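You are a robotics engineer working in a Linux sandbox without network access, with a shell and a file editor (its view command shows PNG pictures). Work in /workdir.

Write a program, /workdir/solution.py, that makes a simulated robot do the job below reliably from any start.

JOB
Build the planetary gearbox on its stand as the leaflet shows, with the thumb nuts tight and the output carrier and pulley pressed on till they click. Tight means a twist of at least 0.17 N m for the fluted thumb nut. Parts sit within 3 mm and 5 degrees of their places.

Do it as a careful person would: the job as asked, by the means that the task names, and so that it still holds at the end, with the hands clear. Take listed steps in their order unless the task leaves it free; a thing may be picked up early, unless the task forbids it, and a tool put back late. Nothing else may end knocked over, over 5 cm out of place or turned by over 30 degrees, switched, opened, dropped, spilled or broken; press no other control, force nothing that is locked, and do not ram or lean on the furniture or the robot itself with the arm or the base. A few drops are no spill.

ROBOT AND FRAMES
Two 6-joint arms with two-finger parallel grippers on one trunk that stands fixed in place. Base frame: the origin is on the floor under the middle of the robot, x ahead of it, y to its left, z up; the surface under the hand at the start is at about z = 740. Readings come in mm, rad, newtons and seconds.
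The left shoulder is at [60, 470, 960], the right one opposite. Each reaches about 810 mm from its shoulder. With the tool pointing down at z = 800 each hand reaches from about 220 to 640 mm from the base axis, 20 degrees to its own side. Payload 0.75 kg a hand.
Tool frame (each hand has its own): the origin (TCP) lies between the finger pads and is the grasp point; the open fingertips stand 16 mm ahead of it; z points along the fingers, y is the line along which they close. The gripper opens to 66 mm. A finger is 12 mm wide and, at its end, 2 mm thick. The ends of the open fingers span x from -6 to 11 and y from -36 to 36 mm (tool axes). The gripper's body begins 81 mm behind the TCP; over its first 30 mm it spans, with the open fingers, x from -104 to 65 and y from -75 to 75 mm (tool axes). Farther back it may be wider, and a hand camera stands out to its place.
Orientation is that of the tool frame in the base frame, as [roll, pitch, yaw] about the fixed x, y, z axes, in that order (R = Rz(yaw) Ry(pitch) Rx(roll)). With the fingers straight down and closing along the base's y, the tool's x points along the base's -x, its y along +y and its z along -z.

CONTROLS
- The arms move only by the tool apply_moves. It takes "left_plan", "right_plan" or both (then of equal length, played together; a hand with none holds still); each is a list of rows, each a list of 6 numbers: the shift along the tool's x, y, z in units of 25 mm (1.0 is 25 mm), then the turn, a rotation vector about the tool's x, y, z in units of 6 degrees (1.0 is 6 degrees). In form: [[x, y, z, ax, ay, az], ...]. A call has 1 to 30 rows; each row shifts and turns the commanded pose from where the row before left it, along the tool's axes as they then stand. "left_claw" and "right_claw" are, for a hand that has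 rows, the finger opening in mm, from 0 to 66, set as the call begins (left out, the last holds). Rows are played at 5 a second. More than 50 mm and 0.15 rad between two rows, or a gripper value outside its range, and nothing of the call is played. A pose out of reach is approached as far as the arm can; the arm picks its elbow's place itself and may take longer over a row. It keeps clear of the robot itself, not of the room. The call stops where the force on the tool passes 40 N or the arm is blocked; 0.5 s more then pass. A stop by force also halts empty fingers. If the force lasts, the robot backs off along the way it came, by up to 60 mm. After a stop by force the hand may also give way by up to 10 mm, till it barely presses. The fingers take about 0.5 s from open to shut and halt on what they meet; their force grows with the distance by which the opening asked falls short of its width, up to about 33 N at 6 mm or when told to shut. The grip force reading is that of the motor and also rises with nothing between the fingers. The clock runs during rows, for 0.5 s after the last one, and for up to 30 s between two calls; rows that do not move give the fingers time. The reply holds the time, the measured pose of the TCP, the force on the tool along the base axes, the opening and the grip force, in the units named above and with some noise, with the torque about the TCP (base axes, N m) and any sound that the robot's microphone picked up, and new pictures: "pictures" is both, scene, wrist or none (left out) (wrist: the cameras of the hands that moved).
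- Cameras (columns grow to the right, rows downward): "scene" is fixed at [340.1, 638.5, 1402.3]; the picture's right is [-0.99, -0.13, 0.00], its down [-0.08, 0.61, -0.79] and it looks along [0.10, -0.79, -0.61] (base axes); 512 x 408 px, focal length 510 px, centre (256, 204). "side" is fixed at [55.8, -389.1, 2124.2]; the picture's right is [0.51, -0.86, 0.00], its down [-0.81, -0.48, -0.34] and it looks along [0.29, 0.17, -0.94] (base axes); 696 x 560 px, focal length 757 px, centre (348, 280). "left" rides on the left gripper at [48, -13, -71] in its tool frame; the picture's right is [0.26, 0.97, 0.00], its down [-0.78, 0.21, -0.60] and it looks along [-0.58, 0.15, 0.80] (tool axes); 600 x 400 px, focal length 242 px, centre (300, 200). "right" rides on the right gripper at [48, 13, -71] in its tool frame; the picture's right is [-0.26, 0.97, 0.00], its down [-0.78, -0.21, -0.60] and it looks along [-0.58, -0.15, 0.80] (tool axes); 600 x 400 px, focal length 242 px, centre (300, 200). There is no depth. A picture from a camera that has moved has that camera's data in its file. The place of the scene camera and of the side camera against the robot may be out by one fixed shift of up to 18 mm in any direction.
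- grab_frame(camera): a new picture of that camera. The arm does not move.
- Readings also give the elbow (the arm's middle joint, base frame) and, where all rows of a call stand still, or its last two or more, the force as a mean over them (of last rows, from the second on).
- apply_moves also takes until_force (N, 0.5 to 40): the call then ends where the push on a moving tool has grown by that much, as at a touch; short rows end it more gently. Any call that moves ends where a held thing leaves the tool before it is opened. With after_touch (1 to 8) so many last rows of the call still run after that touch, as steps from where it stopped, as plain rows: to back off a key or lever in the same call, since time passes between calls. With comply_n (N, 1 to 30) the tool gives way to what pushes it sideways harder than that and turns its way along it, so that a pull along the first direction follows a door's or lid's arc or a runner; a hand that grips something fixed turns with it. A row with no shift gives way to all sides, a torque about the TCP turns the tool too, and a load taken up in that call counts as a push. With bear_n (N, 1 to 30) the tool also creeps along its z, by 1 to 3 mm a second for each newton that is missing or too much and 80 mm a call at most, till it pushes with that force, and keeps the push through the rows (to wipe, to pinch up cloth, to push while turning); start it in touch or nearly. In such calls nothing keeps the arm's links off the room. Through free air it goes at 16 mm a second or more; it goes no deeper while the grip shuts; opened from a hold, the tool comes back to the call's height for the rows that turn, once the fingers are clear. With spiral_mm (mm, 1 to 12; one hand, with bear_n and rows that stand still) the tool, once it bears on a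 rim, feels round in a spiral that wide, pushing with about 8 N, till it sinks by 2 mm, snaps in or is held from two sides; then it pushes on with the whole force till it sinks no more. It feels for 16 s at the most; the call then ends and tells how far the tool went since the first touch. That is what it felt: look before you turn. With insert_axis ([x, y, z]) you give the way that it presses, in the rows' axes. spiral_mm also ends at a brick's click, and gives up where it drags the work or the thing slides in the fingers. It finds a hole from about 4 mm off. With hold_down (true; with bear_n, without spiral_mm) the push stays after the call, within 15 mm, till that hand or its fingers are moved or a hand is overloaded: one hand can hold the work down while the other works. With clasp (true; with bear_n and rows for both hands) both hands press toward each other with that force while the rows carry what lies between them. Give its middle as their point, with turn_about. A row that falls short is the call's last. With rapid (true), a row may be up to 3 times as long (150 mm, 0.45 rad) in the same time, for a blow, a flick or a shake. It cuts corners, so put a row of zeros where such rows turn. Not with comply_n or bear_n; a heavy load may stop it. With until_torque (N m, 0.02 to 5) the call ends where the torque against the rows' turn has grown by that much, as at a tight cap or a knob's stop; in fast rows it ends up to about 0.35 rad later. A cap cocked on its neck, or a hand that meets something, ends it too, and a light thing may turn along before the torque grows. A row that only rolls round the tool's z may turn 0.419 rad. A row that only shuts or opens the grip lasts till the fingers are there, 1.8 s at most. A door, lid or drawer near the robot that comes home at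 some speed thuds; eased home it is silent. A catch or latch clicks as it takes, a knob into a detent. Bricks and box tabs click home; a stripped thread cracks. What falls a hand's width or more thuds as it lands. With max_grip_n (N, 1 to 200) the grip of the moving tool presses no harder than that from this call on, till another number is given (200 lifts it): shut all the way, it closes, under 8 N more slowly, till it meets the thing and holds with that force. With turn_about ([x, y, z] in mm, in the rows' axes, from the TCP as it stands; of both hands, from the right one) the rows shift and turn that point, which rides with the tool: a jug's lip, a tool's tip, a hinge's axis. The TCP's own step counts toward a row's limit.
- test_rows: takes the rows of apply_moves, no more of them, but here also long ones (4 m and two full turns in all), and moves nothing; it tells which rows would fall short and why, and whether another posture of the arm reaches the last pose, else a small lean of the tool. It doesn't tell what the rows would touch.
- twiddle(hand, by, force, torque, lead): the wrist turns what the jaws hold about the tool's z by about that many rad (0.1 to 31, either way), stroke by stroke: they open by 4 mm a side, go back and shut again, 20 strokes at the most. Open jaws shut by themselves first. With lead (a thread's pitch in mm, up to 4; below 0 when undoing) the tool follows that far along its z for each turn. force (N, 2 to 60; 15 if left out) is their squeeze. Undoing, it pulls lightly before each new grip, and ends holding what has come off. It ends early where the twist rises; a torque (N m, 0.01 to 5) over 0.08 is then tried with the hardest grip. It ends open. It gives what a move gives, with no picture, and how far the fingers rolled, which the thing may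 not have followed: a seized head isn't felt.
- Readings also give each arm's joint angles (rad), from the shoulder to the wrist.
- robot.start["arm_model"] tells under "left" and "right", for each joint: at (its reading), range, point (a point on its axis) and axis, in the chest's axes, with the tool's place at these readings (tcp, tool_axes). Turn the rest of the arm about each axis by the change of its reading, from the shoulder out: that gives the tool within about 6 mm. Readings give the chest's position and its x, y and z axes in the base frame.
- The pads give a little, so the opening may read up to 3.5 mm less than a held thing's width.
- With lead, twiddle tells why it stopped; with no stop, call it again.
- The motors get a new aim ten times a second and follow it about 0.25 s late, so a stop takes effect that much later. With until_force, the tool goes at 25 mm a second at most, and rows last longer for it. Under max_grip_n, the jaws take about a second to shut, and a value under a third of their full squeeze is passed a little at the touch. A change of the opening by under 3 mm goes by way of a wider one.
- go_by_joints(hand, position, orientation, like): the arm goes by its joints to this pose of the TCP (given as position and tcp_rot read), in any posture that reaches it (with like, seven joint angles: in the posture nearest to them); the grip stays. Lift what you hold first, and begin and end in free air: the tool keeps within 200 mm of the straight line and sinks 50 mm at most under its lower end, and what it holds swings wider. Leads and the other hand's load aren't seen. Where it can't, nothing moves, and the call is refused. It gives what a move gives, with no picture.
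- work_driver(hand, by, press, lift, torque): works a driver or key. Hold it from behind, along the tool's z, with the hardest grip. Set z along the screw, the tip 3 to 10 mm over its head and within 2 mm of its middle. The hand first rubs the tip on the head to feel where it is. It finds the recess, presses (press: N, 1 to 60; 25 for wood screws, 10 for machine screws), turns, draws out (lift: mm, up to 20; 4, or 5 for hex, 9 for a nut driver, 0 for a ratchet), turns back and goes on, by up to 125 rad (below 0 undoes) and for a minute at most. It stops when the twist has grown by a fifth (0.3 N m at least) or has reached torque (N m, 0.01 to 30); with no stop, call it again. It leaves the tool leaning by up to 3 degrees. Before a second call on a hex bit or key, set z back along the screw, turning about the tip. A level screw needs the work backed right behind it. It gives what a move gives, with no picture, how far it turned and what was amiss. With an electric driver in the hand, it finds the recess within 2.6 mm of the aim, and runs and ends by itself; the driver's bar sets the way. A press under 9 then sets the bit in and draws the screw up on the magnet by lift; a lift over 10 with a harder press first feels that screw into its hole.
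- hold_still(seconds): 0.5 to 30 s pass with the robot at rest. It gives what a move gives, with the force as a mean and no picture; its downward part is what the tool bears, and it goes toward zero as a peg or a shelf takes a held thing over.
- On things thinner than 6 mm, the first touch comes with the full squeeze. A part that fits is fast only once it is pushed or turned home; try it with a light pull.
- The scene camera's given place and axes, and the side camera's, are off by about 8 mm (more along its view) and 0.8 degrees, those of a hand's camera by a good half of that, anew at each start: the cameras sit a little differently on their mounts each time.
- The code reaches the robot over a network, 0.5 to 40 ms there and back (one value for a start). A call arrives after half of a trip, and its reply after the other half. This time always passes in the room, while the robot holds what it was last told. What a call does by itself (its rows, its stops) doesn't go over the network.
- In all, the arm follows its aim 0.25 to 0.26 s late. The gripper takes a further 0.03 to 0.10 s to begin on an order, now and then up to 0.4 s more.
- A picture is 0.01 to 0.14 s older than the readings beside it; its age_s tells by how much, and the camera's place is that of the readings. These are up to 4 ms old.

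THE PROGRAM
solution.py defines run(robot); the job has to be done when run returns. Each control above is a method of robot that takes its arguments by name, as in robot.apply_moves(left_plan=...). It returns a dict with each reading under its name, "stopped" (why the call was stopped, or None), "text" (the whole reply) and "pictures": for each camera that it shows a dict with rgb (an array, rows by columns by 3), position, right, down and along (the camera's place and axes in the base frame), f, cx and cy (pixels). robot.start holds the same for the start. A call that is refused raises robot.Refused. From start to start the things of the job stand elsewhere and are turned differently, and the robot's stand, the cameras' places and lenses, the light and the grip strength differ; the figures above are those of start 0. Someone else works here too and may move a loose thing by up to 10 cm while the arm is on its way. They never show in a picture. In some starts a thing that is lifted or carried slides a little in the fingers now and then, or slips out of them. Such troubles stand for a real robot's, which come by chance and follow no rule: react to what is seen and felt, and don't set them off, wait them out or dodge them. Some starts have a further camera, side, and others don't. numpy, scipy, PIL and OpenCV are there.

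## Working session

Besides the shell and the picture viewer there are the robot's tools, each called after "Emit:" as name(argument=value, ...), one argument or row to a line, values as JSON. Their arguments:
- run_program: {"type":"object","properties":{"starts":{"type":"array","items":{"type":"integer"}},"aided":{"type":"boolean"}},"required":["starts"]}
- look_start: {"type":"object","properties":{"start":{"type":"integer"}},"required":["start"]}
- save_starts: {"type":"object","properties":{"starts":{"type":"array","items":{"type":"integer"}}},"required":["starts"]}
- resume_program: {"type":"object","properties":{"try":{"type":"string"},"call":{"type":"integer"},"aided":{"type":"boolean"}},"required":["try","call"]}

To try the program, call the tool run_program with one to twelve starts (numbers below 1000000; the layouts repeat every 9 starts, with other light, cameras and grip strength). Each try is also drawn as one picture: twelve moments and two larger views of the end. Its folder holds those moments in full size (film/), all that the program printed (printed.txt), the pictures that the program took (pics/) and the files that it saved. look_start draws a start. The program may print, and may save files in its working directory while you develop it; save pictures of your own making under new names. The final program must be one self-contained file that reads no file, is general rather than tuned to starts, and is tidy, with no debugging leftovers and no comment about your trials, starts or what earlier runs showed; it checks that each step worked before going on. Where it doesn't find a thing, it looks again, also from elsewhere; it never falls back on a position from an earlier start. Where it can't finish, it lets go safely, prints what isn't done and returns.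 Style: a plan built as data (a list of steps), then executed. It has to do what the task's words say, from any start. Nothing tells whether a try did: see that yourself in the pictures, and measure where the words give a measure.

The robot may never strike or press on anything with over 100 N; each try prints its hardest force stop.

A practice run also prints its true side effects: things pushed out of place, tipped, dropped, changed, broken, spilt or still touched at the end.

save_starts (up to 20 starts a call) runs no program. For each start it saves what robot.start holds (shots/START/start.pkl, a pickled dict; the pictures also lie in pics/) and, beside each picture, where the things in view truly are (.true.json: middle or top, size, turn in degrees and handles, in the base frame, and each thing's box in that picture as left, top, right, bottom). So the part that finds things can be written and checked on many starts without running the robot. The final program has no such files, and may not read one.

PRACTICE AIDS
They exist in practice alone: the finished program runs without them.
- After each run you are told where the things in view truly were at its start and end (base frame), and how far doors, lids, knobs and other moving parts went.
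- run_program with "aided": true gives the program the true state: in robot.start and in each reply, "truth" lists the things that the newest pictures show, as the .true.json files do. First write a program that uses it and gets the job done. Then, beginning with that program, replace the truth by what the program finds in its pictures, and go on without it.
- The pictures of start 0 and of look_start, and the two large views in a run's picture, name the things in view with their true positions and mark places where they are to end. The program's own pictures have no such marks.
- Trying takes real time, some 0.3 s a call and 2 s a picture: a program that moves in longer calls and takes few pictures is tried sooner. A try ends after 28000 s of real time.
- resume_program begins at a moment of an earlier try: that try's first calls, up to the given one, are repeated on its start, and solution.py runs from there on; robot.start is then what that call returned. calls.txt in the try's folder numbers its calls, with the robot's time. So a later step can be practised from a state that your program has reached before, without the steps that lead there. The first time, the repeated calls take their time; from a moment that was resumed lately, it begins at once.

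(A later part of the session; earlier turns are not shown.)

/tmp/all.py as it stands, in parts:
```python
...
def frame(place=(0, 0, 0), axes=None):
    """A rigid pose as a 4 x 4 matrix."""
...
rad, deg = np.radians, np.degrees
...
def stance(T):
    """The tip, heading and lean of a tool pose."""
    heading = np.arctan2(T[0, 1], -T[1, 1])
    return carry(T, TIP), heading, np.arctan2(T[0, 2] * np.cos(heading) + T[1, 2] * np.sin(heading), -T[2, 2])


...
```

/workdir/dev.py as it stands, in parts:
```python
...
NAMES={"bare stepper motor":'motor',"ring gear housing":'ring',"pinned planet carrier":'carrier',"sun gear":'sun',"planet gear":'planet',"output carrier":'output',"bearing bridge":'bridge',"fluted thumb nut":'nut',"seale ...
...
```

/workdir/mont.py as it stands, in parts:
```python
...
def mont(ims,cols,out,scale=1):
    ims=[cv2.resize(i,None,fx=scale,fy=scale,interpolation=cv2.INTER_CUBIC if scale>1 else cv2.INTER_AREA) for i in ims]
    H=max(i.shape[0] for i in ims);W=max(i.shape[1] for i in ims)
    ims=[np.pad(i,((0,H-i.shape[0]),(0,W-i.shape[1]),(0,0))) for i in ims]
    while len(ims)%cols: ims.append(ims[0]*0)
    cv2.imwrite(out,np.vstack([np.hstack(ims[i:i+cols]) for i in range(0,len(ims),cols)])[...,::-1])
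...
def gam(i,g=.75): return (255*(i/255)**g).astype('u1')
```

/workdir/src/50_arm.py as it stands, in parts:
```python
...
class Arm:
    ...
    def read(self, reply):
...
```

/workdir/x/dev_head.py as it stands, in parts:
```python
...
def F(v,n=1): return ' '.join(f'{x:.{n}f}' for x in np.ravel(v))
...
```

```bash
cd /workdir && cat src/70_planner.py src/80_scout.py x/dev_head.py x/m.py build.py sum.sh notes.sh
```

```text
# ---------------------------------------------------------------- choosing arm, grip and stance

HEADINGS = rad(np.arange(0, 360, 5))
LEANS = rad([30, 34, 38, 42, 46])
RELEASE = 5.0                           # by so much the fingers open to let go


def pinches(kind, heading):
    """Where the tips may pinch a part, for a heading in the part's frame, and its width there."""
    height, width = FITTING[kind].pinch, FITTING[kind].width
    if kind == "ring":
        return [(rot_z(heading) @ [3.0, side * 39.4, height], width) for side in (1, -1)]
    if kind == "carrier":
        behind = np.pi / 2 * (np.floor(heading / (np.pi / 2) + 0.01) + np.array([2, 3]))
        return [(rot_z(a) @ [PIN_CIRCLE, 0, height], width) for a in behind]
    return [(height * UP, width)]


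class Terrain:
    """The height of the things on the table, widened by several margins."""
    CORNER, SIZE, MARGINS = np.array([230, -750]), (770, 1300), (0, 1, 2, 3, 4, 6, 8)

    def __init__(self, points, clutter):
        """Clutter (1, where 0 is bare table) is taken to rise from its edge as steeply as a leaning card."""
        depth = cv2.distanceTransform((clutter != 0).astype(np.uint8), cv2.DIST_L2, 3)
        heights = np.where(clutter == 1, TABLE + np.minimum(18 + 1.6 * depth, 250), TABLE - 2).astype(np.float32)
        heights[0] = TABLE - 2
        np.maximum.at(heights, self.cells(points), points[:, 2])
        self.grown = [cv2.dilate(heights, disc_kernel(m)) for m in self.MARGINS]

    def cells(self, points):
        return tuple(np.clip(np.round(points[:, :2] - self.CORNER).astype(int), 0, np.array(self.SIZE) - 1).T)

    def clearance(self, T, gap):
        """How far the gripper at T could move sideways before it met something; if negative, how deep it is in it."""
        skin = np.vstack([both_fingers(FINGER_SKIN, gap), BODY_SKIN])
        points = carry(T, skin)
        low, cells = points[:, 2] - np.minimum(0.06 * norm(skin[:, ::2] - TIP[::2]), 7), self.cells(points)
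        overlaps = [(heights[cells] - low).max() for heights in self.grown]
        return max((m for m, overlap in zip(self.MARGINS, overlaps) if overlap < 0), default=-overlaps[0])


def at_cruise(T):
    return shifted(T, UP * (CRUISE - carry(T, TIP)[2]))


def rating(arm, T, gaps, terrain, leeway=0.0):
    """How good a tool pose is, and the best of these openings: its clearance, less something for an awkward posture."""
    spare = np.minimum(to_spare(arm.solve(T)), to_spare(arm.solve(at_cruise(T))))
    tip, heading, _ = stance(T)
    skew = abs(wrap(heading - arm.bearing(tip)))
    if spare.min() < -leeway or skew > rad(100):
        return -np.inf, gaps[0]
    awkward = np.maximum(0, 1 - spare / [0.1, 0.1, 0.45, 0.2, 0.25, 0.2]) ** 2 @ [2, 2, 5, 2, 4, 2] + 0.6 * skew
    room, gap = max((terrain.clearance(T, gap), -gap) for gap in gaps)
    return (4 * np.sign(room) * np.sqrt(abs(room)) - awkward if room > -50 * leeway else -np.inf), -gap


class Way:
    """How to take a part: the arm, the tool's pose in the part's frame, the width there and the opening to come with."""

    def __init__(self, arm, hold, width, gap):
        self.arm, self.hold, self.width, self.gap = arm, hold, width, gap


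def choose_way(arms, thing, seat, terrain):
    """The best Way to take the thing from where it lies to its seat, or None."""
    period = thing.shape.period if thing.kind != "nut" else 0
    classes = max(1, round(period / HEADINGS[1]))
    best_score, best = -np.inf, None
    for arm in arms:
        for lean in LEANS:
            takes, puts = {}, {}
            for k, heading in enumerate(HEADINGS):
                for n, (point, width) in enumerate(pinches(thing.kind, heading)):
                    hold, key = leaning(point, heading, lean), (k % classes, n)
                    score, gap = rating(arm, thing.world @ hold, [min(width + more, OPEN) for more in (17, 12, 8)], terrain)
                    takes[key] = max(takes.get(key, (-np.inf,)), (score, k, Way(arm, hold, width, gap)))
                    puts[key] = max(puts.get(key, -np.inf), rating(arm, shifted(seat, -UP) @ hold, [width + RELEASE], terrain)[0])
            for key, (take, _, way) in takes.items():
                score = min(take, puts[key]) + 0.3 * max(take, puts[key]) - 3 * abs(lean - rad(36))
                if score > best_score:
                    best_score, best, way.score = score, way, score
    return best


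def choose_swing(arms, tip, gap, terrain):
    """The arm, the lean and the first and last heading of the widest clockwise stroke about an upright axis."""
    def runs(arm, lean):
        headings = arm.bearing(tip) + rad(np.arange(80, -80, -1.5))
        poses = [leaning(tip, heading, lean) for heading in headings]
        free = [rating(arm, T, [gap], terrain)[0] > -np.inf for T in poses]
        bounds = np.flatnonzero(np.diff(np.r_[0, free, 0])).reshape(-1, 2)
        return [(arm, lean, headings[a], headings[b - 1]) for a, b in bounds]

    swings = [run for arm in arms for lean in rad([38, 42, 46, 50]) for run in runs(arm, lean)]
    return max(swings, key=lambda swing: swing[2] - swing[3] - 0.2 * swing[1], default=None)


# ---------------------------------------------------------------- looking about

VIEWPOINTS = [(x, y) for y in (-40, -180, -320, -460, 70, 210) for x in (290, 420, 550)]
PARKING = {"left": (330, 340), "right": (300, -420)}


class Unfinished(Exception):
    """The job can't go on."""


class Scout:
    """Keeps the map of the table up to date with the hands' cameras."""

    def __init__(self, robot):
        self.arms = [Arm(robot, side) for side in ("left", "right")]
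        self.map, self.clutter = Map(self.arms), np.full(Terrain.SIZE, -1, np.int8)
        self.wanted, self.last_seen, self.view = ["stand"], {}, None

    @property
    def stand(self):
        return self.map.all("stand")[0]

    def missing(self):
        return [kind for kind in self.wanted if len(self.map.all(kind)) < COUNTS[kind]]

    def terrain(self, but=None):
        return Terrain(np.vstack([carry(t.world, t.shape.relief) for t in self.map.things if t is not but]), self.clutter)

    def photograph(self, arm):
        arm.rest(pictures="wrist")
        self.view = View(arm)
        if arm.mount is None:
            arm.mount, _ = find_mount(self.view)

    def look(self, arm, scan=False):
        """Takes a picture and learns from it. Returns the things that were made out in it."""
        self.photograph(arm)
        return self.study(self.view, scan)

    def study(self, view, scan=False, near=False):
        """A scan also forgets what has gone, and takes in what is new."""
        self.map.begin(view)
        things = sorted(self.map.things, key=lambda t: (not t.built_in, t.holder is None, -t.shape.radius))
        fits = {t: self.map.sight(view, t, near) for t in things if self.map.in_view(view, t)}
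        seen = {t for t, fit in fits.items() if fit is not None and fit.good}
        say("look", view.arm.side, *(f"{t.kind[:3]}{'*' * bool(t.holder)}:{f.share:.2f}/{f.surprise:.1f}" for t, f in fits.items() if f), "jit", F(self.map.jitter[:3]))  # dev
        if scan:
            self.scan(view, seen, [t for t in fits if t not in seen and not t.built_in and t.holder is None])
        return seen

    def scan(self, view, seen, doubtful):
        ground = Ground(view)

        def covered(things):
            cells = np.zeros(ground.codes.shape, bool)
            for t in things:
                cells |= ground.cover(t.shape, t.world)
            return cv2.dilate(cells.astype(np.uint8), disc_kernel(2)) > 0

        for thing in doubtful:
            if ground.gone(thing, covered(t for t in self.map.things if t is not thing and (t in seen or t.holder))):
                self.forget(thing)
        for codes, blob in ground.blobs(covered(self.map.things)) if self.missing() else ():
            kinds = [kind for kind in SHAPES if colour_code(kind) in codes]
            found = recognise(self.map, view, ground, blob, kinds) if set(kinds) & set(self.missing()) else None
            if found and found[0] in self.missing():
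                kind, pose = found
                for twin in self.map.all(kind):
                    if twin not in seen and not twin.built_in and twin.holder is None and norm(twin.place - pose[:3, 3]) < 28:
                        self.forget(twin)
                thing = self.map.add(kind, pose, NEW_FOUND)
                fit = self.map.sight(view, thing, near=True)
                say("found", kind, F(thing.place), F(deg(yaw_of(thing.pose))), fit and round(fit.share, 2))  # dev
                if fit is not None and fit.good:
                    seen.add(thing)
                else:
                    self.map.things.remove(thing)
        ground.chart(self.clutter, cv2.dilate(covered(self.map.things).astype(np.uint8), disc_kernel(3)) > 0)

    def forget(self, thing):
        say("forget", thing.kind, F(thing.place))  # dev
        self.map.things.remove(thing)
        self.last_seen[thing.kind] = thing.place[:2]

    def over(self, arm, spot, side=0):
        """A good pose for the hand at cruising height over a spot, or None. Side 0 faces ahead, side 1 faces away."""
        tip = np.r_[spot, CRUISE]
        headings = sorted(arm.bearing(tip) + rad(np.array([-42, -27, 27, 42])), key=abs, reverse=bool(side))
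        poses = [leaning(tip, heading, rad(42)) for heading in headings]
        return next((T for T in poses if to_spare(arm.solve(T)).min() > 0.08), None)

    def go(self, arm, goal, **options):
        """Takes a hand to a pose at cruising height, with the other hand out of its way."""
        other = self.arms[arm is self.arms[0]]
        if norm(stance(other.tool())[0][:2] - PARKING[other.side]) > 40:
            other.travel(self.over(other, PARKING[other.side]))
        return any(arm.travel(goal, **options) for _ in range(3))

    def search(self, done, promise):
        """Looks from the most promising viewpoint and the next, and then from their other side, till done."""
        for side in (0, 1):
            spots = list(VIEWPOINTS)
            while spots and not done():
                spots.sort(key=promise)
                spot = spots.pop()
                arm = self.arms[spot[1] < 30]
                pose = self.over(arm, spot, side)
                if pose is not None:
                    self.go(arm, pose, claw=OPEN)
                    self.look(arm, scan=True)
        return done()

    def unseen(self, spot):
        """How much of the table ahead of a viewpoint has not been seen yet."""
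        x, y = np.array(spot) - Terrain.CORNER
        return (self.clutter[x:x + 210, y - 110:y + 110] < 0).sum()

    def survey(self):
        """Finds the stand, learns from several pictures of it how each arm is bent, and then finds the parts."""
        if not self.search(lambda: not self.missing(), lambda spot: -norm(np.subtract(spot, (420, 0)))):
            raise Unfinished("the stand was not found")
        views = []
        for arm, way in zip(self.arms[::-1], (-1, 1)):
            for back, aside, side in ((150, 10, 0), (60, 60, 0), (60, 60, 1), (130, 90, 1)):
                pose = self.over(arm, self.stand.place[:2] + [-back, way * aside], side)
                if pose is not None:
                    self.go(arm, pose)
                    self.look(arm)
                    views.append(self.view)
        for _ in range(2):
            self.map.doubt_everything()
            for view in views:
                self.study(view, near=True)
        self.wanted, self.clutter[:] = list(COUNTS), -1
        for view in views:
            self.study(view, scan=True)
        self.search(lambda: not self.missing(), self.unseen)

    def find(self, kind):
        """The loose part of this kind that lies nearest to the stand."""
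        loose = lambda: [t for t in self.map.all(kind) if not t.built_in]
        last = self.last_seen.get(kind, self.stand.place[:2])
        if not self.search(loose, lambda spot: -norm(np.add(spot, (70, 0)) - last)):
            raise Unfinished(f"the {kind} was not found")
        return min(loose(), key=lambda t: norm(t.place - self.stand.place))
import pickle, base64
NAMES={"bare stepper motor":'motor',"ring gear housing":'ring',"pinned planet carrier":'carrier',"sun gear":'sun',"planet gear":'planet',"output carrier":'output',"bearing bridge":'bridge',"fluted thumb nut":'nut',"sealed bearing":'bearing',"spacer collar":'collar',"belt pulley":'pulley'}
def F(v,n=1): return ' '.join(f'{x:.{n}f}' for x in np.ravel(v))
NOTES=[];REC=[]
def say(*a): NOTES.append(f'[{REC[0].n if REC else 0}] '+' '.join(str(x) for x in a))
class Rec:
    def __init__(s,r): s.r=r;s.start=r.start;s.n=0;s.log=[];s.Refused=r.Refused;REC[:]=[s]
    def __getattr__(s,k):
        f=getattr(s.r,k)
        def g(**kw):
            o=f(**kw);s.n+=1;s.log.append((k,kw,{a:({c:{x:y for x,y in p.items() if x!='rgb'} for c,p in b.items()} if a=='pictures' else b) for a,b in o.items()}));return o
        return g
def get_state(job):
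    m=job.map
    return dict(cov=m.cov,arms=[{k:v for k,v in a.__dict__.items() if k not in('robot','reply')} for a in job.arms],
        things=[(t.kind,t.pose,t.slot,t.holder and t.holder.side,{k:v for k,v in t.__dict__.items() if k not in('kind','shape','slot','pose','holder')}) for t in m.things],
        n=REC[0].n,clutter=cv2.imencode('.png',(job.clutter+1).astype('u1'))[1].tobytes(),last=job.last_seen,jitter=m.jitter,step=getattr(job,'step',0))
def set_state(job,st):
    for a,d in zip(job.arms,st['arms']): a.__dict__.update(d)
    for k,T,slot,h,d in st['things']:
        t=Thing(k,T,slot);t.__dict__.update(d);t.holder=h and job.arms[h=='right'];job.map.things.append(t)
    job.map.cov=st['cov'];job.map.jitter=st['jitter'];job.last_seen=st['last'];job.step=st['step'];job.wanted=list(COUNTS)
    job.clutter=cv2.imdecode(np.frombuffer(st['clutter'],'u1'),0).astype('i1')-1
    if REC: REC[0].n=st['n']
    job.part=next((t for t in job.map.things if t.holder),None)
    if job.part: job.arm=job.part.holder
    for a in job.arms: a.sounds=[]
def mark(job,name):
    st=get_state(job);st['cov']=st['cov'].astype('f8');pickle.dump(st,open(f'state_{name}.pkl','wb'));say('MARK',name)
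def truth(arm,thing):
    for t in sorted(arm.reply.get('truth',[]),key=lambda t:norm(np.array(t['centre'])-thing.place)):
        if NAMES.get(t['name'])==thing.kind: return f"truth {t['centre']} yaw {t['yaw']} tilt {t.get('tilt')}"
    return ''
def dev_run(robot,make,main):
    robot=Rec(robot);job=make(robot)
    try:
        if STATE: set_state(job,pickle.loads(base64.b64decode(STATE)))
        main(job)
    except Exception:
        import traceback;say(traceback.format_exc()[-900:]);print('CRASH')
    finally:
        open('notes.txt','w').write('\n'.join(NOTES)+'\n')
        pickle.dump(robot.log,open('log.pkl','wb'))

def _where(self):
    t=self.part;seat=self.seat();a=t.holder
    v=to_twist(inv(seat)@(a.tool()@from_twist(self.map.jitter)@t.pose if a else t.pose));v[:3]=seat[:3,:3]@v[:3];v[3:]=seat[:3,:3]@v[3:]
    return 'off '+F(v[:3])+' | '+F(deg(v[3:]))+(' F '+F(a.force)+' push '+F(a.push())+' gap '+F(a.gap) if a else '')
Builder.where=_where
def steps(job,skip=lambda s:False,until=None):
    if not STATE: job.step=0;job.survey();mark(job,'survey')
    for n,s in list(enumerate(PLAN))[job.step:]:
        job.step=n
        if skip(s): continue
        if until and until(s): return
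        getattr(job,s.action)(s.kind,s.number);job.step=n+1;mark(job,f'{s.kind}{s.number}_{s.action}')
    print('ALL DONE')
def run(robot): dev_run(robot,Builder,main)
def main(job): steps(job)
import sys,glob,base64,pickle,re
src=''.join(open(f).read() for f in sorted(glob.glob('/workdir/src/*.py')))
if sys.argv[1:]==['final']:
    open('/workdir/solution.py','w').write(''.join(l for l in src.splitlines(True) if not l.rstrip().endswith('# dev')));sys.exit()
state=None;src+='\n\n'+open('/workdir/x/dev_head.py').read()
for f in sys.argv[1:]:
    if f.endswith('.pkl'): state=base64.b64encode(open(f,'rb').read()).decode();print('resume at call',pickle.load(open(f,'rb'))['n'])
    else: src+='\n\n'+open(f).read()
open('/workdir/solution.py','w').write(src+f'\nSTATE={state!r}\n')
#!/bin/bash
# sum.sh run : the main events
for d in /workdir/runs/${1}*; do echo "== $d"; grep -E "MISHAP|LOST|STOP|HEARD|TIGHT|SWING|Error|Unfinished|forget|shifted|PLACED.*False${2:+|$2}" $d/notes.txt | cut -c1-${W:-170}; grep MARK $d/notes.txt | tail -1; done
#!/bin/bash
# notes.sh [run] : the notes of the newest (or given) run
d=$(ls -d /workdir/runs/${1}* | tail -1); echo $d; cat $d/notes.txt
```

```bash
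cd /workdir && ls runs | tail -12; ls runs/029_start4; cat runs/029_start4/notes.txt | grep -v "^\[[0-9]*\] look" | cut -c1-220 | head -120
```

```text
023_start1
024_start1
025_start1
026_start1
027_start1
028_start2
028_start3
028_start4
028_start9
029_start2
029_start4
029_start9
calls.txt
film
film.png
log.pkl
notes.txt
pics
printed.txt
solution.py
state_carrier0_fit.pkl
state_carrier0_picked.pkl
state_motor0_fit.pkl
state_motor0_picked.pkl
state_planet0_fit.pkl
state_planet0_picked.pkl
state_planet1_picked.pkl
state_ring0_fit.pkl
state_ring0_picked.pkl
state_sun0_fit.pkl
state_sun0_picked.pkl
state_survey.pkl
[5] found stand 585.2 -50.8 740.0 -1.8 0.61
[22] found ring 657.0 113.9 740.0 -4.7 0.57
[22] found output 583.4 -309.2 740.0 29.2 0.6
[22] found motor 483.7 65.9 740.0 76.2 0.64
[22] found carrier 434.8 207.3 740.0 87.2 0.68
[22] found sun 507.2 -67.7 740.0 14.9 0.6
[22] found planet 498.6 -178.2 740.0 0.8 0.52
[22] found bridge 646.7 -200.6 740.0 -6.6 0.53
[22] found planet 443.0 -130.7 740.0 8.8 0.52
[22] found bearing 696.4 -290.8 740.0 3.2 0.51
[22] found planet 445.2 -210.9 740.0 12.4 0.53
[22] found planet 482.7 -318.3 740.0 31.8 0.56
[25] found pulley 418.7 -350.0 740.0 -3.3 0.54
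[25] found nut 467.9 -431.4 740.0 37.4 0.56
[27] found nut 715.0 -383.2 740.0 8.3 0.65
[27] found nut 596.1 -473.2 740.0 7.4 0.57
[27] found collar 587.2 -421.2 740.0 -3.8 0.56
[27] MARK survey
[27] PICK motor right 76.5 46.1 21.8 13.6
[40]  held off -106.9 106.6 13.5 | 0.5 1.9 77.2 F 3.8 4.2 -5.4 push -4.2 gap 4.3 truth [478.0, 66.0, 790.0] yaw -103.0 tilt 1
[41] MARK motor0_picked
[41] TURN 9.2 -0.5 46.6
[43]  held off -0.7 -1.3 111.1 | -0.5 0.5 0.1 F -4.1 -5.2 -3.0 push -3.4 gap 4.3 truth [585.0, -41.0, 887.0] yaw 180.0 tilt 1
[43] TURN 9.2 -0.8 46.7
[45]  held off -0.1 -0.9 76.2 | -0.0 0.2 0.0 F -0.3 -0.6 -1.7 push -1.8 gap 4.3 truth [586.0, -41.0, 852.0] yaw 180.0 tilt 0
[47]  held off 1.9 0.5 17.0 | 0.1 -0.4 0.1 F 0.9 1.2 -2.3 push -2.2 gap 4.3 truth [587.0, -39.0, 792.0] yaw 180.0 tilt 1
[52]  held off -0.6 0.6 13.2 | 0.1 0.1 0.1 F 0.5 1.1 -2.3 push -2.1 gap 4.3 truth [585.0, -39.0, 788.0] yaw 180.0 tilt 0
[58] off 0.7 1.3 9.0 | 0.2 -0.2 0.1 F -6.2 -3.2 7.5 push 5.8 gap 4.3 
[59] off 0.6 1.3 9.1 | 0.2 -0.1 0.0 F -4.8 -5.2 4.6 push 3.0 gap 4.3 stuck
[60] off 0.5 1.2 9.1 | 0.2 -0.1 -0.0 F -3.6 -3.8 4.4 push 3.4 gap 4.3 stuck
[61]  held off 0.1 0.5 9.3 | -0.4 0.3 0.6 F -3.6 -3.3 5.0 push 4.1 gap 4.3 truth [586.0, -39.0, 785.0] yaw -180.0 tilt 1
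[62] off 0.1 0.6 9.2 | -0.1 0.1 0.3 F -0.8 -0.6 5.7 push 5.5 gap 4.3 stuck
[63] off -1.2 -0.6 6.0 | -0.1 0.5 -0.1 F -1.4 -1.9 -1.5 push -1.8 gap 4.3 stuck
[67] off 0.7 0.7 1.9 | -0.0 -0.5 -0.2 F -5.0 -1.1 6.5 push 5.2 gap 4.3 
[68] off 0.4 0.3 2.2 | 0.0 0.1 -0.2 F -3.7 -4.4 3.3 push 2.1 gap 4.3 stuck
[69] off 0.6 0.3 2.0 | 0.0 -0.1 -0.3 F -2.1 -1.1 5.8 push 5.2 gap 4.3 stuck
[70] off 0.3 0.1 2.1 | -0.2 0.3 -0.0 F -4.1 -3.4 5.0 push 4.0 gap 4.3 stuck
[71]  held off 0.2 0.2 1.8 | -0.3 0.5 0.2 F -3.9 -4.3 4.1 push 3.0 gap 4.3 truth [586.0, -39.0, 777.0] yaw 180.0 tilt 1
[72] off 0.4 0.0 1.6 | -0.4 -0.1 -0.0 F -0.9 0.8 7.8 push 8.0 gap 4.3 stuck
[76] PLACED motor True off 1.3 -0.8 1.6 | -0.3 -2.3 -0.0 truth [585.0, -40.0, 777.0] yaw -180.0 tilt 0
[77] MARK motor0_fit
[77] PICK ring left -59.3 46.0 26.4 9.0
[89]  held off 67.2 159.6 -18.2 | 0.3 -0.5 -3.3 F 3.7 -1.7 -3.0 push -2.0 gap 9.4 truth [657.0, 120.0, 776.0] yaw -93.0 tilt 0
[90] MARK ring0_picked
[90] TURN 4.8 -55.9 45.5
[92]  held off -1.7 -3.6 110.4 | -0.8 0.3 -0.2 F -4.6 4.2 -0.4 push -0.6 gap 9.4 truth [590.0, -43.0, 905.0] yaw -90.0 tilt 1
[92] TURN 4.7 -55.9 45.4
[94]  held off -0.5 0.9 71.3 | 0.1 -0.2 0.2 F 0.3 -0.1 0.5 push 0.4 gap 9.4 truth [591.0, -39.0, 866.0] yaw -90.0 tilt 0
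[96]  held off 0.1 -0.2 64.3 | 0.0 -0.0 0.1 F -4.4 4.0 -0.2 push -0.9 gap 9.4 truth [592.0, -40.0, 859.0] yaw -90.0 tilt 0
[98]  held off -0.1 0.3 61.4 | 0.2 0.1 0.1 F -1.9 1.9 0.0 push -0.3 gap 9.4 truth [592.0, -40.0, 856.0] yaw -90.0 tilt 1
[126] PLACED ring True off 0.7 0.1 -0.5 | -0.7 -0.6 -0.0 truth [592.0, -40.0, 795.0] yaw -90.0 tilt 0
[127] MARK ring0_fit
[127] PICK carrier left -112.7 46.0 23.8 11.9
[138]  held off -153.0 251.1 -17.6 | -0.2 0.4 87.1 F 3.0 -0.6 -2.2 push -0.9 gap 5.5 truth [431.0, 210.0, 787.0] yaw -93.0 tilt 0
[139] MARK carrier0_picked
[139] TURN 8.7 -19.9 45.7
[141]  held off -1.2 -0.9 103.2 | -0.5 0.2 0.1 F -3.7 4.7 -0.3 push -0.6 gap 5.5 truth [585.0, -41.0, 907.0] yaw 0.0 tilt 1
[141] TURN 8.8 -19.9 45.8
[143]  held off 0.3 -0.7 34.6 | -0.3 -0.0 0.1 F 0.1 -0.5 0.4 push 0.3 gap 5.5 truth [586.0, -41.0, 839.0] yaw 0.0 tilt 1
[145] shifted? 0.53 0.66 0.54 -0.1 0.1 0.1 0.4 0.2 -0.1
[145]  held off -0.6 -0.6 24.5 | -0.3 -0.1 -0.3 F 0.1 0.3 1.0 push 0.9 gap 5.5 truth [585.0, -41.0, 829.0] yaw 0.0 tilt 1
[148] shifted? 0.53 0.61 0.54 0.0 0.0 0.1 0.3 0.1 -0.0
[148]  held off 0.2 0.1 20.7 | -0.2 -0.1 0.1 F 1.1 -1.3 0.2 push 0.5 gap 5.5 truth [586.0, -40.0, 825.0] yaw 0.0 tilt 1
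[162] PLACED carrier True off -1.5 1.0 1.3 | -1.0 -0.7 3.5 truth [584.0, -39.0, 805.0] yaw 4.0 tilt 0
[163] MARK carrier0_fit
[163] PICK sun right 0.1 46.0 31.6 7.7
[175]  held off -81.2 -23.0 -25.7 | -0.3 -0.5 0.2 F 2.3 3.2 -2.7 push -1.5 gap 13.7 truth [504.0, -64.0, 778.0] yaw -104.0 tilt 0
[176] MARK sun0_picked
[176] TURN 6.4 -0.2 45.4
[178]  held off 0.6 -0.3 100.8 | 0.8 -0.4 0.4 F -3.9 -4.3 -0.2 push -0.5 gap 13.7 truth [586.0, -40.0, 904.0] yaw -104.0 tilt 0
[178] TURN 7.4 -0.6 45.4
[180]  held off 1.9 -0.5 30.5 | -0.4 -0.1 -0.1 F 0.5 0.4 1.2 push 1.2 gap 13.7 truth [587.0, -40.0, 834.0] yaw -105.0 tilt 1
[182]  held off -0.9 0.9 17.3 | -0.0 0.3 -0.1 F 0.1 0.6 0.9 push 0.9 gap 13.7 truth [585.0, -39.0, 821.0] yaw -105.0 tilt 1
[188]  held off 0.3 -0.6 16.4 | -0.2 -0.1 -0.1 F -1.3 -1.4 0.3 push -0.0 gap 13.7 truth [586.0, -41.0, 820.0] yaw -105.0 tilt 1
[192] off -0.0 0.3 12.9 | -0.1 -0.2 -0.0 F -0.9 -1.6 3.0 push 2.5 gap 13.7 
[193] off 0.3 0.5 12.9 | 0.1 -0.3 -0.1 F -0.9 -0.1 4.9 push 4.6 gap 13.7 stuck
[194] off 0.3 0.6 12.8 | -0.2 -0.2 0.2 F -4.8 -4.5 4.9 push 3.6 gap 13.7 stuck
[195]  held off 0.1 0.7 12.8 | 0.0 0.0 0.2 F -4.6 -4.5 5.0 push 3.7 gap 13.7 truth [586.0, -39.0, 816.0] yaw -104.0 tilt 1
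[196] off 0.1 0.7 12.7 | 0.1 0.0 0.2 F -1.1 -0.1 3.7 push 3.4 gap 13.7 stuck
[197] off -0.1 0.6 12.5 | 0.3 0.1 -0.0 F -2.2 -1.7 3.2 push 2.7 gap 13.7 stuck
[198] off -1.0 -0.7 9.4 | -0.0 0.0 -0.6 F -3.6 -3.3 -0.2 push -1.1 gap 13.7 stuck
[205] PLACED sun True off -1.0 -0.6 0.6 | -0.6 0.3 2.0 truth [585.0, -41.0, 804.0] yaw -105.0 tilt 0
[206] MARK sun0_fit
[206] PICK planet right 75.9 37.9 31.6 10.0
[217] shifted? 0.23 3.19 0.60 1.0 3.8 0.6 2.3 -0.0 -0.7
[217]  held off -109.9 -131.7 -24.2 | 2.3 0.3 -8.9 F 2.6 1.0 -2.5 push -1.6 gap 13.7 truth [500.0, -172.0, 780.0] yaw 31.0 tilt 2
[218] MARK planet0_picked
[218] TURN 5.4 24.4 35.7
[220]  held off 0.0 0.7 103.1 | 0.3 -0.6 0.8 F -4.7 -4.5 -0.7 push -0.9 gap 13.3 truth [609.0, -38.0, 906.0] yaw -20.0 tilt 1
[220] TURN 5.2 23.9 35.3
[222]  held off 0.5 -1.0 40.0 | 0.0 0.0 -0.2 F 0.4 0.7 1.0 push 1.0 gap 13.3 truth [609.0, -40.0, 843.0] yaw -21.0 tilt 1
[224]  held off -0.5 -0.8 30.2 | -0.1 0.3 -0.4 F -1.4 -1.8 0.9 push 0.4 gap 13.3 truth [608.0, -39.0, 833.0] yaw -21.0 tilt 1
[230]  held off -1.1 0.4 27.0 | -0.5 -0.0 -0.2 F 1.7 1.5 0.6 push 0.9 gap 13.3 truth [607.0, -38.0, 829.0] yaw -21.0 tilt 1
[243] off 0.4 0.5 3.6 | 0.2 -0.1 0.2 F 2.5 1.8 2.5 push 3.0 gap 13.3 
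[247] PLACED planet True off 0.3 -0.2 1.5 | -1.8 0.2 1.6 truth [609.0, -38.0, 804.0] yaw -22.0 tilt 0
[248] MARK planet0_fit
[248] PICK planet right 89.2 38.0 31.6 10.8
[260]  held off -141.8 -110.8 -24.1 | 1.8 1.5 3.4 F 2.8 1.4 -2.3 push -1.2 gap 13.7 truth [442.0, -129.0, 781.0] yaw 100.0 tilt 1
[261] MARK planet1_picked
[261] TURN 7.4 56.1 36.2
[263]  held off 1.1 0.5 102.5 | -0.4 -0.5 0.2 F -5.3 -3.9 -0.5 push -0.7 gap 13.7 truth [584.0, -16.0, 906.0] yaw 67.0 tilt 1
[263] TURN 7.5 56.1 36.6
[265]  held off -0.4 -0.0 40.9 | -0.0 0.3 0.3 F 0.5 0.8 1.2 push 1.2 gap 13.7 truth [582.0, -17.0, 844.0] yaw 66.0 tilt 1
[267]  held off 0.8 -0.6 32.8 | 0.1 -0.1 -0.2 F 0.6 0.3 1.1 push 1.1 gap 13.7 truth [583.0, -17.0, 836.0] yaw 66.0 tilt 1
[270]  held off 0.1 -0.3 28.3 | -0.2 -0.1 -0.1 F -1.1 -0.8 0.6 push 0.3 gap 13.7 truth [583.0, -17.0, 831.0] yaw 66.0 tilt 1
[285] PLACED planet True off 0.2 -0.4 2.7 | -1.5 -0.2 0.4 truth [583.0, -17.0, 804.0] yaw 67.0 tilt 0
[286] Traceback (most recent call last):
  File "solution.py", line 1645, in dev_run
    main(job)
    ~~~~^^^^^
  File "solution.py", line 1668, in main
    def main(job): steps(job)
                   ~~~~~^^^^^
  File "solution.py", line 1663, in steps
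    getattr(job,s.action)(s.kind,s.number);job.step=n+1;mark(job,f'{s.kind}{s.number}_{s.action}')
    ~~~~~~~~~~~~~~~~~~~~~^^^^^^^^^^^^^^^^^
  File "solution.py", line 1489, in fit
    self.let_go()
    ~~~~~~~~~~~^^
  File "solution.py", line 1462, in let_go
```

View /workdir/start0/pics/000_side.png

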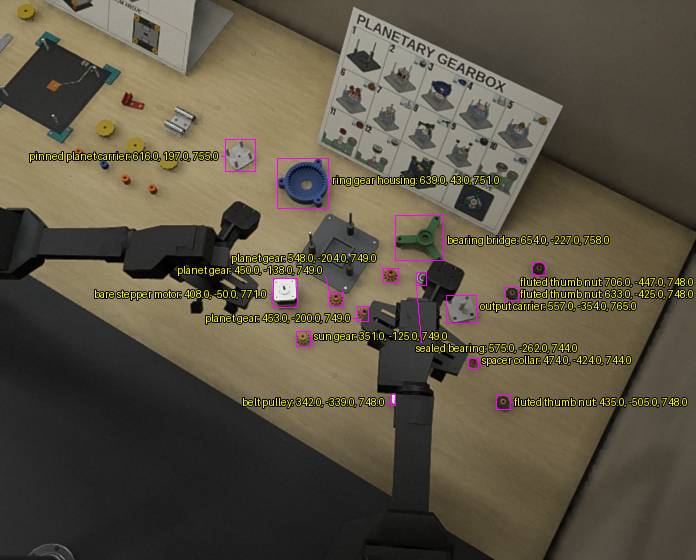

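```bash
cd /workdir && cat dev.py mont.py py
```

```text
import glob,pickle,os,sys,time
_src=''.join(open(f).read() for f in sorted(glob.glob('/workdir/src/*.py'))+['/workdir/x/dev_head.py'])
open('/tmp/all.py','w').write(_src)
exec(compile(_src,'/tmp/all.py','exec'))
np.set_printoptions(suppress=True,linewidth=200,precision=2)
from mont import mont,gam
def overlay(view,P,sc=3,box=None,col=(255,0,255),flip=False,pad=12,g=.7):
    uv=view.project(P)
    if box is None: box=np.r_[np.maximum(uv.min(0)-pad,0),uv.max(0)+pad].astype(int)
    im=cv2.resize(gam(view.rgb[box[1]:box[3],box[0]:box[2]],g),None,fx=sc,fy=sc,interpolation=2)
    for u,v in ((uv-box[:2]+.5)*sc-.5): cv2.circle(im,(int(round(u)),int(round(v))),0 if sc<4 else 1,col,-1)
    return np.ascontiguousarray(im[::-1,::-1]) if flip else im
def fitsize(im,s):
    k=s/max(im.shape[:2]);return cv2.resize(im,None,fx=k,fy=k,interpolation=cv2.INTER_AREA if k<1 else 2)
class Fake:
    def __init__(s,start): s.start=start
NAMES={"bare stepper motor":'motor',"ring gear housing":'ring',"pinned planet carrier":'carrier',"sun gear":'sun',"planet gear":'planet',"output carrier":'output',"bearing bridge":'bridge',"fluted thumb nut":'nut',"sealed bearing":'bearing',"spacer collar":'collar',"belt pulley":'pulley'}
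def true_parts(s):
    import truth;out=[]
    for t in truth.truth(s%9):
        if t['name'] not in NAMES: continue
        k=NAMES[t['name']];a=rad(t['yaw']+90*(k in('ring','bridge')));c=np.array(t['centre'][:2])-{'ring':6.7,'bridge':12.5}.get(k,0)*np.array([np.cos(a),np.sin(a)])
        out.append((k,upright(*c,TABLE,a)))
    return out
def load_survey(s,run='01[24]'):
    st,L=pickle.load(open(glob.glob(f'runs/{run}_start{s}/log.pkl')[-1],'rb'))
    arms={h:Arm(Fake(st),h) for h in('left','right')};V=[]
    for h,r in L: arms[h].read(r);V.append(View(arms[h]))
    return arms,V
def load_job(run,name,make=None):
    d=sorted(glob.glob(f'runs/{run}*'))[-1];st=pickle.load(open(f'{d}/state_{name}.pkl','rb'));L=pickle.load(open(f'{d}/log.pkl','rb'))
    job=(make or globals().get('Builder',Scout))(Fake(L[0][2]));set_state(job,st)
    return job,L
import sys,cv2,numpy as np
def mont(ims,cols,out,scale=1):
    ims=[cv2.resize(i,None,fx=scale,fy=scale,interpolation=cv2.INTER_CUBIC if scale>1 else cv2.INTER_AREA) for i in ims]
    H=max(i.shape[0] for i in ims);W=max(i.shape[1] for i in ims)
    ims=[np.pad(i,((0,H-i.shape[0]),(0,W-i.shape[1]),(0,0))) for i in ims]
    while len(ims)%cols: ims.append(ims[0]*0)
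    cv2.imwrite(out,np.vstack([np.hstack(ims[i:i+cols]) for i in range(0,len(ims),cols)])[...,::-1])
def proj(p,X):
    P=np.asarray(X,float)-p['position'];z=P@p['along'];return np.stack([P@p['right']/z*p['f']+p['cx']-.5,P@p['down']/z*p['f']+p['cy']-.5],-1)
def crop(im,uv,r):
    im=np.pad(im,((r+200,)*2,(r+200,)*2,(0,0)));u,v=np.clip(np.round(uv).astype(int),-190,[790,590])+r+200
    return im[v-r:v+r,u-r:u+r]
def gam(i,g=.75): return (255*(i/255)**g).astype('u1')
#!/bin/bash
cd /workdir; PYTHONPATH=$PYTHONPATH:/workdir exec python3 "$@"
```

```bash
cd /workdir && cat > v/tr.py <<'EOF'
import sys
exec(open('dev.py').read())
run,kind,a,b=sys.argv[1],sys.argv[2],int(sys.argv[3]),int(sys.argv[4])
d=sorted(glob.glob(f'runs/{run}*'))[-1];L=pickle.load(open(f'{d}/log.pkl','rb'))
off=int(sys.argv[5]) if len(sys.argv)>5 else 0
for n in range(a,b+1):
    k,kw,o=L[n-1-off]
    h='left' if 'left_plan' in kw else 'right'
    t=[(t['centre'],t['yaw'],t.get('tilt')) for t in o.get('truth',[]) if NAMES.get(t['name'])==kind]
    T=frame(o[h+'_position'],Rotation.from_euler('xyz',o[h+'_tcp_rot']).as_matrix())
    tip,hd,ln=stance(T)
    print(n,h[0],len(kw.get(h+'_plan',[])),kw.get(h+'_claw'),'pic' if 'pictures' in kw else '',F(tip),F(deg([hd,ln])),'gap',o[h+'_finger_gap'],'F',F(o.get(h+'_mean force',o[h+'_contact_force'])),t,o.get('heard') or '')
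EOF
./py v/tr.py 029_start4 carrier 146 163; ./py v/tr.py 029_start9 carrier 140 170 | cut -c1-170
```

```text
146 l 2 None  568.5 -32.8 822.8 -21.6 44.0 gap 5.5 F -4.5 5.1 0.7 [([587.0, -40.0, 826.0], 0.0, 1)] 
147 l 2 None  568.1 -33.0 822.0 -21.3 44.0 gap 5.5 F 1.3 -2.1 0.5 [([586.0, -40.0, 825.0], 0.0, 1)] 
148 l 2 None pic 568.1 -32.9 821.8 -21.2 44.0 gap 5.5 F 1.1 -1.3 0.2 [([586.0, -40.0, 825.0], 0.0, 1)] 
149 l 2 None  567.7 -33.1 821.4 -21.3 44.0 gap 5.5 F 0.8 -2.2 -0.2 [([586.0, -41.0, 824.0], 0.0, 1)] 
150 l 2 None  567.9 -32.4 819.1 -21.2 43.8 gap 5.5 F -3.2 3.7 0.4 [([586.0, -40.0, 822.0], 0.0, 1)] 
151 l 2 None  568.6 -33.6 819.2 -21.3 43.6 gap 5.5 F -1.3 1.6 1.0 [([587.0, -41.0, 822.0], 0.0, 1)] 
152 l 2 None  567.3 -34.4 817.0 -21.7 43.9 gap 5.5 F -1.6 2.3 0.5 [([585.0, -40.0, 821.0], 3.0, 1)] 
153 l 2 None  566.8 -34.1 815.5 -21.6 43.8 gap 5.5 F -0.4 -0.8 1.0 [([585.0, -40.0, 819.0], 3.0, 1)] 
154 l 2 None  567.1 -33.8 813.7 -21.2 43.7 gap 5.5 F -0.2 0.0 1.8 [([585.0, -40.0, 817.0], 4.0, 0)] 
155 l 2 None  567.3 -33.6 811.5 -21.2 43.7 gap 5.5 F -0.7 -1.0 0.1 [([585.0, -40.0, 815.0], 4.0, 0)] 
156 l 2 None  567.5 -33.7 808.5 -21.2 43.7 gap 5.5 F 0.5 -0.3 1.5 [([585.0, -40.0, 812.0], 4.0, 0)] 
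157 l 2 None  567.2 -33.0 805.0 -21.6 43.5 gap 5.5 F -1.8 2.0 0.8 [([585.0, -39.0, 808.0], 4.0, 1)] 
158 l 2 None  566.7 -33.0 801.9 -21.5 43.4 gap 5.5 F -1.6 2.0 2.2 [([585.0, -39.0, 805.0], 3.0, 1)] 
159 l 2 None  566.7 -34.0 803.8 -21.4 43.0 gap 5.5 F -0.3 1.1 -0.5 [([585.0, -40.0, 807.0], 4.0, 1)] 
160 l 3 11.8  567.5 -34.0 805.1 -21.3 43.2 gap 11.3 F -0.7 1.0 -0.6 [([584.0, -39.0, 805.0], 4.0, 0)] 
161 l 4 None  567.5 -35.0 830.6 -21.2 43.4 gap 11.3 F 2.7 -2.7 -1.6 [([584.0, -39.0, 805.0], 4.0, 0)] 
162 l 2 None pic 567.5 -35.0 831.0 -21.2 43.4 gap 11.3 F 2.2 -2.8 -1.9 [([584.0, -39.0, 805.0], 4.0, 0)] 
163 l 3 None  567.0 -34.5 896.7 -21.3 43.2 gap 11.3 F 0.1 -0.9 -1.6 [([584.0, -39.0, 805.0], 4.0, 0)] 
140 l 3 None  545.2 -61.7 905.9 -16.3 47.6 gap 14.7 F 1.1 -0.1 -1.4 [([616.0, 197.0, 755.0], -69.0, 0)] 
141 l 11 23.8  589.3 183.8 913.1 -4.5 47.5 gap 23.7 F 3.6 -2.7 -1.1 [([616.0, 197.0, 755.0], -69.0, 0)] 
142 l 2 None pic 588.8 184.0 912.6 -4.8 47.5 gap 23.7 F 3.1 -2.4 -0.9 [([616.0, 197.0, 755.0], -69.0, 0)] 
143 l 6 None  585.1 178.7 783.6 -4.7 45.7 gap 23.7 F -1.6 0.8 2.1 [([616.0, 197.0, 755.0], -69.0, 0)] 
144 l 2 None pic 585.4 178.4 783.6 -4.8 45.8 gap 23.7 F -2.1 1.4 1.6 [([616.0, 197.0, 755.0], -69.0, 0)] 
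145 l 3 None  584.3 181.2 760.6 -4.6 45.4 gap 23.7 F -1.5 0.5 1.3 [([616.0, 197.0, 755.0], -69.0, 0)] 
146 l 2 None pic 584.5 181.1 760.8 -4.8 45.5 gap 23.7 F -1.4 0.9 1.7 [([616.0, 197.0, 755.0], -69.0, 0)] 
147 l 2 None  585.0 182.1 758.3 -4.6 45.3 gap 23.7 F -2.0 1.2 1.4 [([616.0, 197.0, 755.0], -69.0, 0)] 
148 l 2 None  585.4 181.2 758.1 -4.9 45.3 gap 23.7 F 0.2 -0.2 1.2 [([616.0, 197.0, 755.0], -69.0, 0)] 
149 l 2 None  585.1 182.8 757.7 -4.8 45.3 gap 23.7 F 1.1 -0.3 0.0 [([616.0, 197.0, 755.0], -69.0, 0)] 
150 l 2 None  585.0 183.1 757.4 -5.0 45.3 gap 23.7 F 0.5 -0.4 -0.3 [([616.0, 197.0, 755.0], -69.0, 0)] 
151 l 2 None  584.9 183.3 757.8 -4.3 45.4 gap 23.7 F -1.6 1.2 0.2 [([616.0, 197.0, 755.0], -69.0, 0)] 
152 l 2 None  583.8 183.3 756.6 -4.8 45.1 gap 23.7 F -2.2 0.7 1.5 [([616.0, 197.0, 755.0], -69.0, 0)] 
153 l 2 None  583.9 182.9 756.6 -4.7 45.1 gap 23.7 F -1.7 0.4 1.7 [([616.0, 197.0, 755.0], -69.0, 0)] 
154 l 2 None  585.4 182.2 757.9 -4.4 45.7 gap 23.7 F -1.3 1.9 1.2 [([616.0, 197.0, 755.0], -69.0, 0)] 
155 l 3 0.0  585.5 181.5 757.9 -4.5 45.7 gap 5.3 F -0.9 0.5 1.2 [([616.0, 197.0, 756.0], -69.0, 0)] 
156 l 4 None  585.4 181.2 789.1 -4.7 45.7 gap 5.3 F 3.3 -2.0 -2.2 [([615.0, 197.0, 786.0], -69.0, 0)] 
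157 l 2 None pic 585.2 181.3 789.2 -4.7 45.7 gap 5.3 F 2.6 -1.8 -2.4 [([615.0, 197.0, 786.0], -69.0, 0)] 
158 l 5 None  586.4 183.9 906.0 -4.8 46.9 gap 5.3 F -0.1 -0.4 -1.1 [([613.0, 199.0, 899.0], -69.0, 0)] 
159 l 10 None  502.6 -100.4 914.4 -25.6 47.6 gap 5.3 F -3.1 5.9 -0.2 [([531.0, -93.0, 904.0], -90.0, 1)] 
160 l 2 None pic 503.3 -99.9 914.9 -25.5 47.7 gap 5.3 F -3.6 6.1 -0.4 [([532.0, -93.0, 905.0], -90.0, 1)] 
161 l 3 None  508.2 -96.6 849.8 -25.4 47.6 gap 5.3 F -0.7 -1.3 1.4 [([537.0, -88.0, 840.0], -90.0, 0)] 
162 l 2 None pic 508.2 -96.5 849.3 -25.5 47.6 gap 5.3 F 0.7 -1.0 0.9 [([538.0, -88.0, 840.0], -90.0, 0)] 
163 l 2 None  508.4 -98.4 837.4 -25.2 47.0 gap 5.3 F -4.0 5.4 0.0 [([538.0, -90.0, 828.0], -90.0, 1)] 
164 l 2 None pic 508.0 -99.3 837.1 -25.4 47.0 gap 5.3 F -2.9 5.2 0.7 [([537.0, -91.0, 827.0], -90.0, 1)] 
165 l 2 None  508.1 -99.4 837.1 -25.2 46.9 gap 5.3 F 1.1 -0.4 1.2 [([537.0, -91.0, 827.0], -90.0, 1)] 
166 l 2 None  506.1 -97.9 830.7 -25.6 46.4 gap 5.3 F 5.7 -7.3 -2.1 [([535.0, -90.0, 821.0], -90.0, 1)] 
167 l 2 None  505.8 -98.1 832.9 -25.6 46.5 gap 5.3 F 3.8 -6.4 -2.0 [([535.0, -90.0, 823.0], -90.0, 1)] 
168 l 2 None  505.9 -98.2 834.5 -25.5 46.6 gap 5.3 F 3.3 -6.0 -1.1 [([535.0, -90.0, 825.0], -90.0, 1)] 
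169 l 2 None  506.0 -99.1 836.3 -25.7 47.1 gap 5.3 F 2.8 -5.4 -1.9 [([535.0, -91.0, 827.0], -90.0, 0)] 
170 l 2 None pic 505.9 -99.2 836.6 -25.6 47.3 gap 5.3 F 3.1 -5.6 -1.8 [([535.0, -91.0, 827.0], -90.0, 0)] 
```

```bash
cd /workdir && grep -n -A14 "PICK ring" runs/029_start2/notes.txt | cut -c1-220 | head -40; cat runs/029_start2/printed.txt | tail -20 | cut -c1-250
```

```text
79:[73] PICK ring left -20.1 46.1 26.4 6.9
80-[75] look left sta:0.68/0.4 bri:0.60/1.3 rin:0.68/1.6 out:0.71/0.8 pla:0.58/2.1 jit 0.1 -0.4 -0.1
81-[77] look left sta:0.72/1.6 rin:0.62/2.5 jit -0.2 0.1 0.2
82-[79] look left rin:0.60/1.8 jit -0.1 0.3 0.3
83-[85] shifted? 0.26 1.83 0.48 -2.2 0.7 1.4 -0.6 -0.5 -14.4
84-[85] look left sta:0.72/0.7 rin*:0.47/0.0 jit -0.1 0.0 -0.1
85-[85]  held off 59.5 127.2 -19.1 | -0.5 -0.0 -19.4 F 3.4 -2.6 -3.5 push -2.3 gap 9.0 truth [651.0, 86.0, 775.0] yaw -99.0 tilt 1
86-[86] MARK ring0_picked
87-[86] TURN -inf -120.8 45.4
88-[86] MISHAP it can't be brought to its place as it is held
89-[86] MARK ring0_mishap0
90-[86] TURN -inf -120.8 45.4
91-[86] MISHAP it can't be brought to its place as it is held
92-[86] MARK ring0_mishap1
93-[86] TURN -inf -120.8 45.4
CRASH
```

```bash
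cd /workdir && ./py v/tr.py 029_start2 ring 78 86 | cut -c1-170; ls runs/029_start2/pics | tail -5; cat > v/a.py <<'EOF'
exec(open('dev.py').read())
fs=sorted(glob.glob('runs/029_start2/pics/*left.png'))[-2:]
mont([gam(cv2.imread(f)[...,::-1]) for f in fs],2,'v/a.png',1.3)
EOF
./py v/a.py
```

```text
78 l 3 None  665.0 120.4 751.7 -19.8 44.6 gap 26.0 F -2.9 2.4 2.2 [([655.0, 83.0, 751.0], -95.0, 0)] 
79 l 2 None pic 665.2 120.2 751.9 -19.9 44.6 gap 26.0 F -2.7 2.5 1.7 [([655.0, 83.0, 751.0], -95.0, 0)] 
80 l 2 None  666.6 120.6 750.8 -19.8 44.5 gap 26.0 F -3.5 2.7 1.3 [([655.0, 83.0, 751.0], -95.0, 0)] 
81 l 2 None  668.9 120.4 752.3 -19.8 45.3 gap 26.0 F -0.7 0.8 0.5 [([655.0, 83.0, 751.0], -95.0, 0)] 
82 l 2 None  667.3 121.0 750.3 -19.9 44.7 gap 26.0 F -1.7 1.0 0.6 [([655.0, 83.0, 751.0], -95.0, 0)] 
83 l 3 0.0  667.3 121.6 750.0 -19.5 44.7 gap 9.1 F -0.1 -0.3 2.0 [([653.0, 83.0, 751.0], -99.0, 1)] 
84 l 4 None  666.1 123.6 773.7 -19.7 44.2 gap 9.0 F 4.1 -2.0 -3.3 [([652.0, 86.0, 775.0], -99.0, 1)] 
85 l 2 None pic 665.8 123.6 773.8 -19.7 44.1 gap 9.0 F 3.4 -2.6 -3.5 [([651.0, 86.0, 775.0], -99.0, 1)] 
86 l 6 None  666.7 124.9 896.7 -19.4 44.1 gap 8.9 F 0.6 -0.4 -2.2 [([653.0, 88.0, 898.0], -99.0, 0)] 
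097_left.png
099_left.json
099_left.png
106_left.json
106_left.png
```

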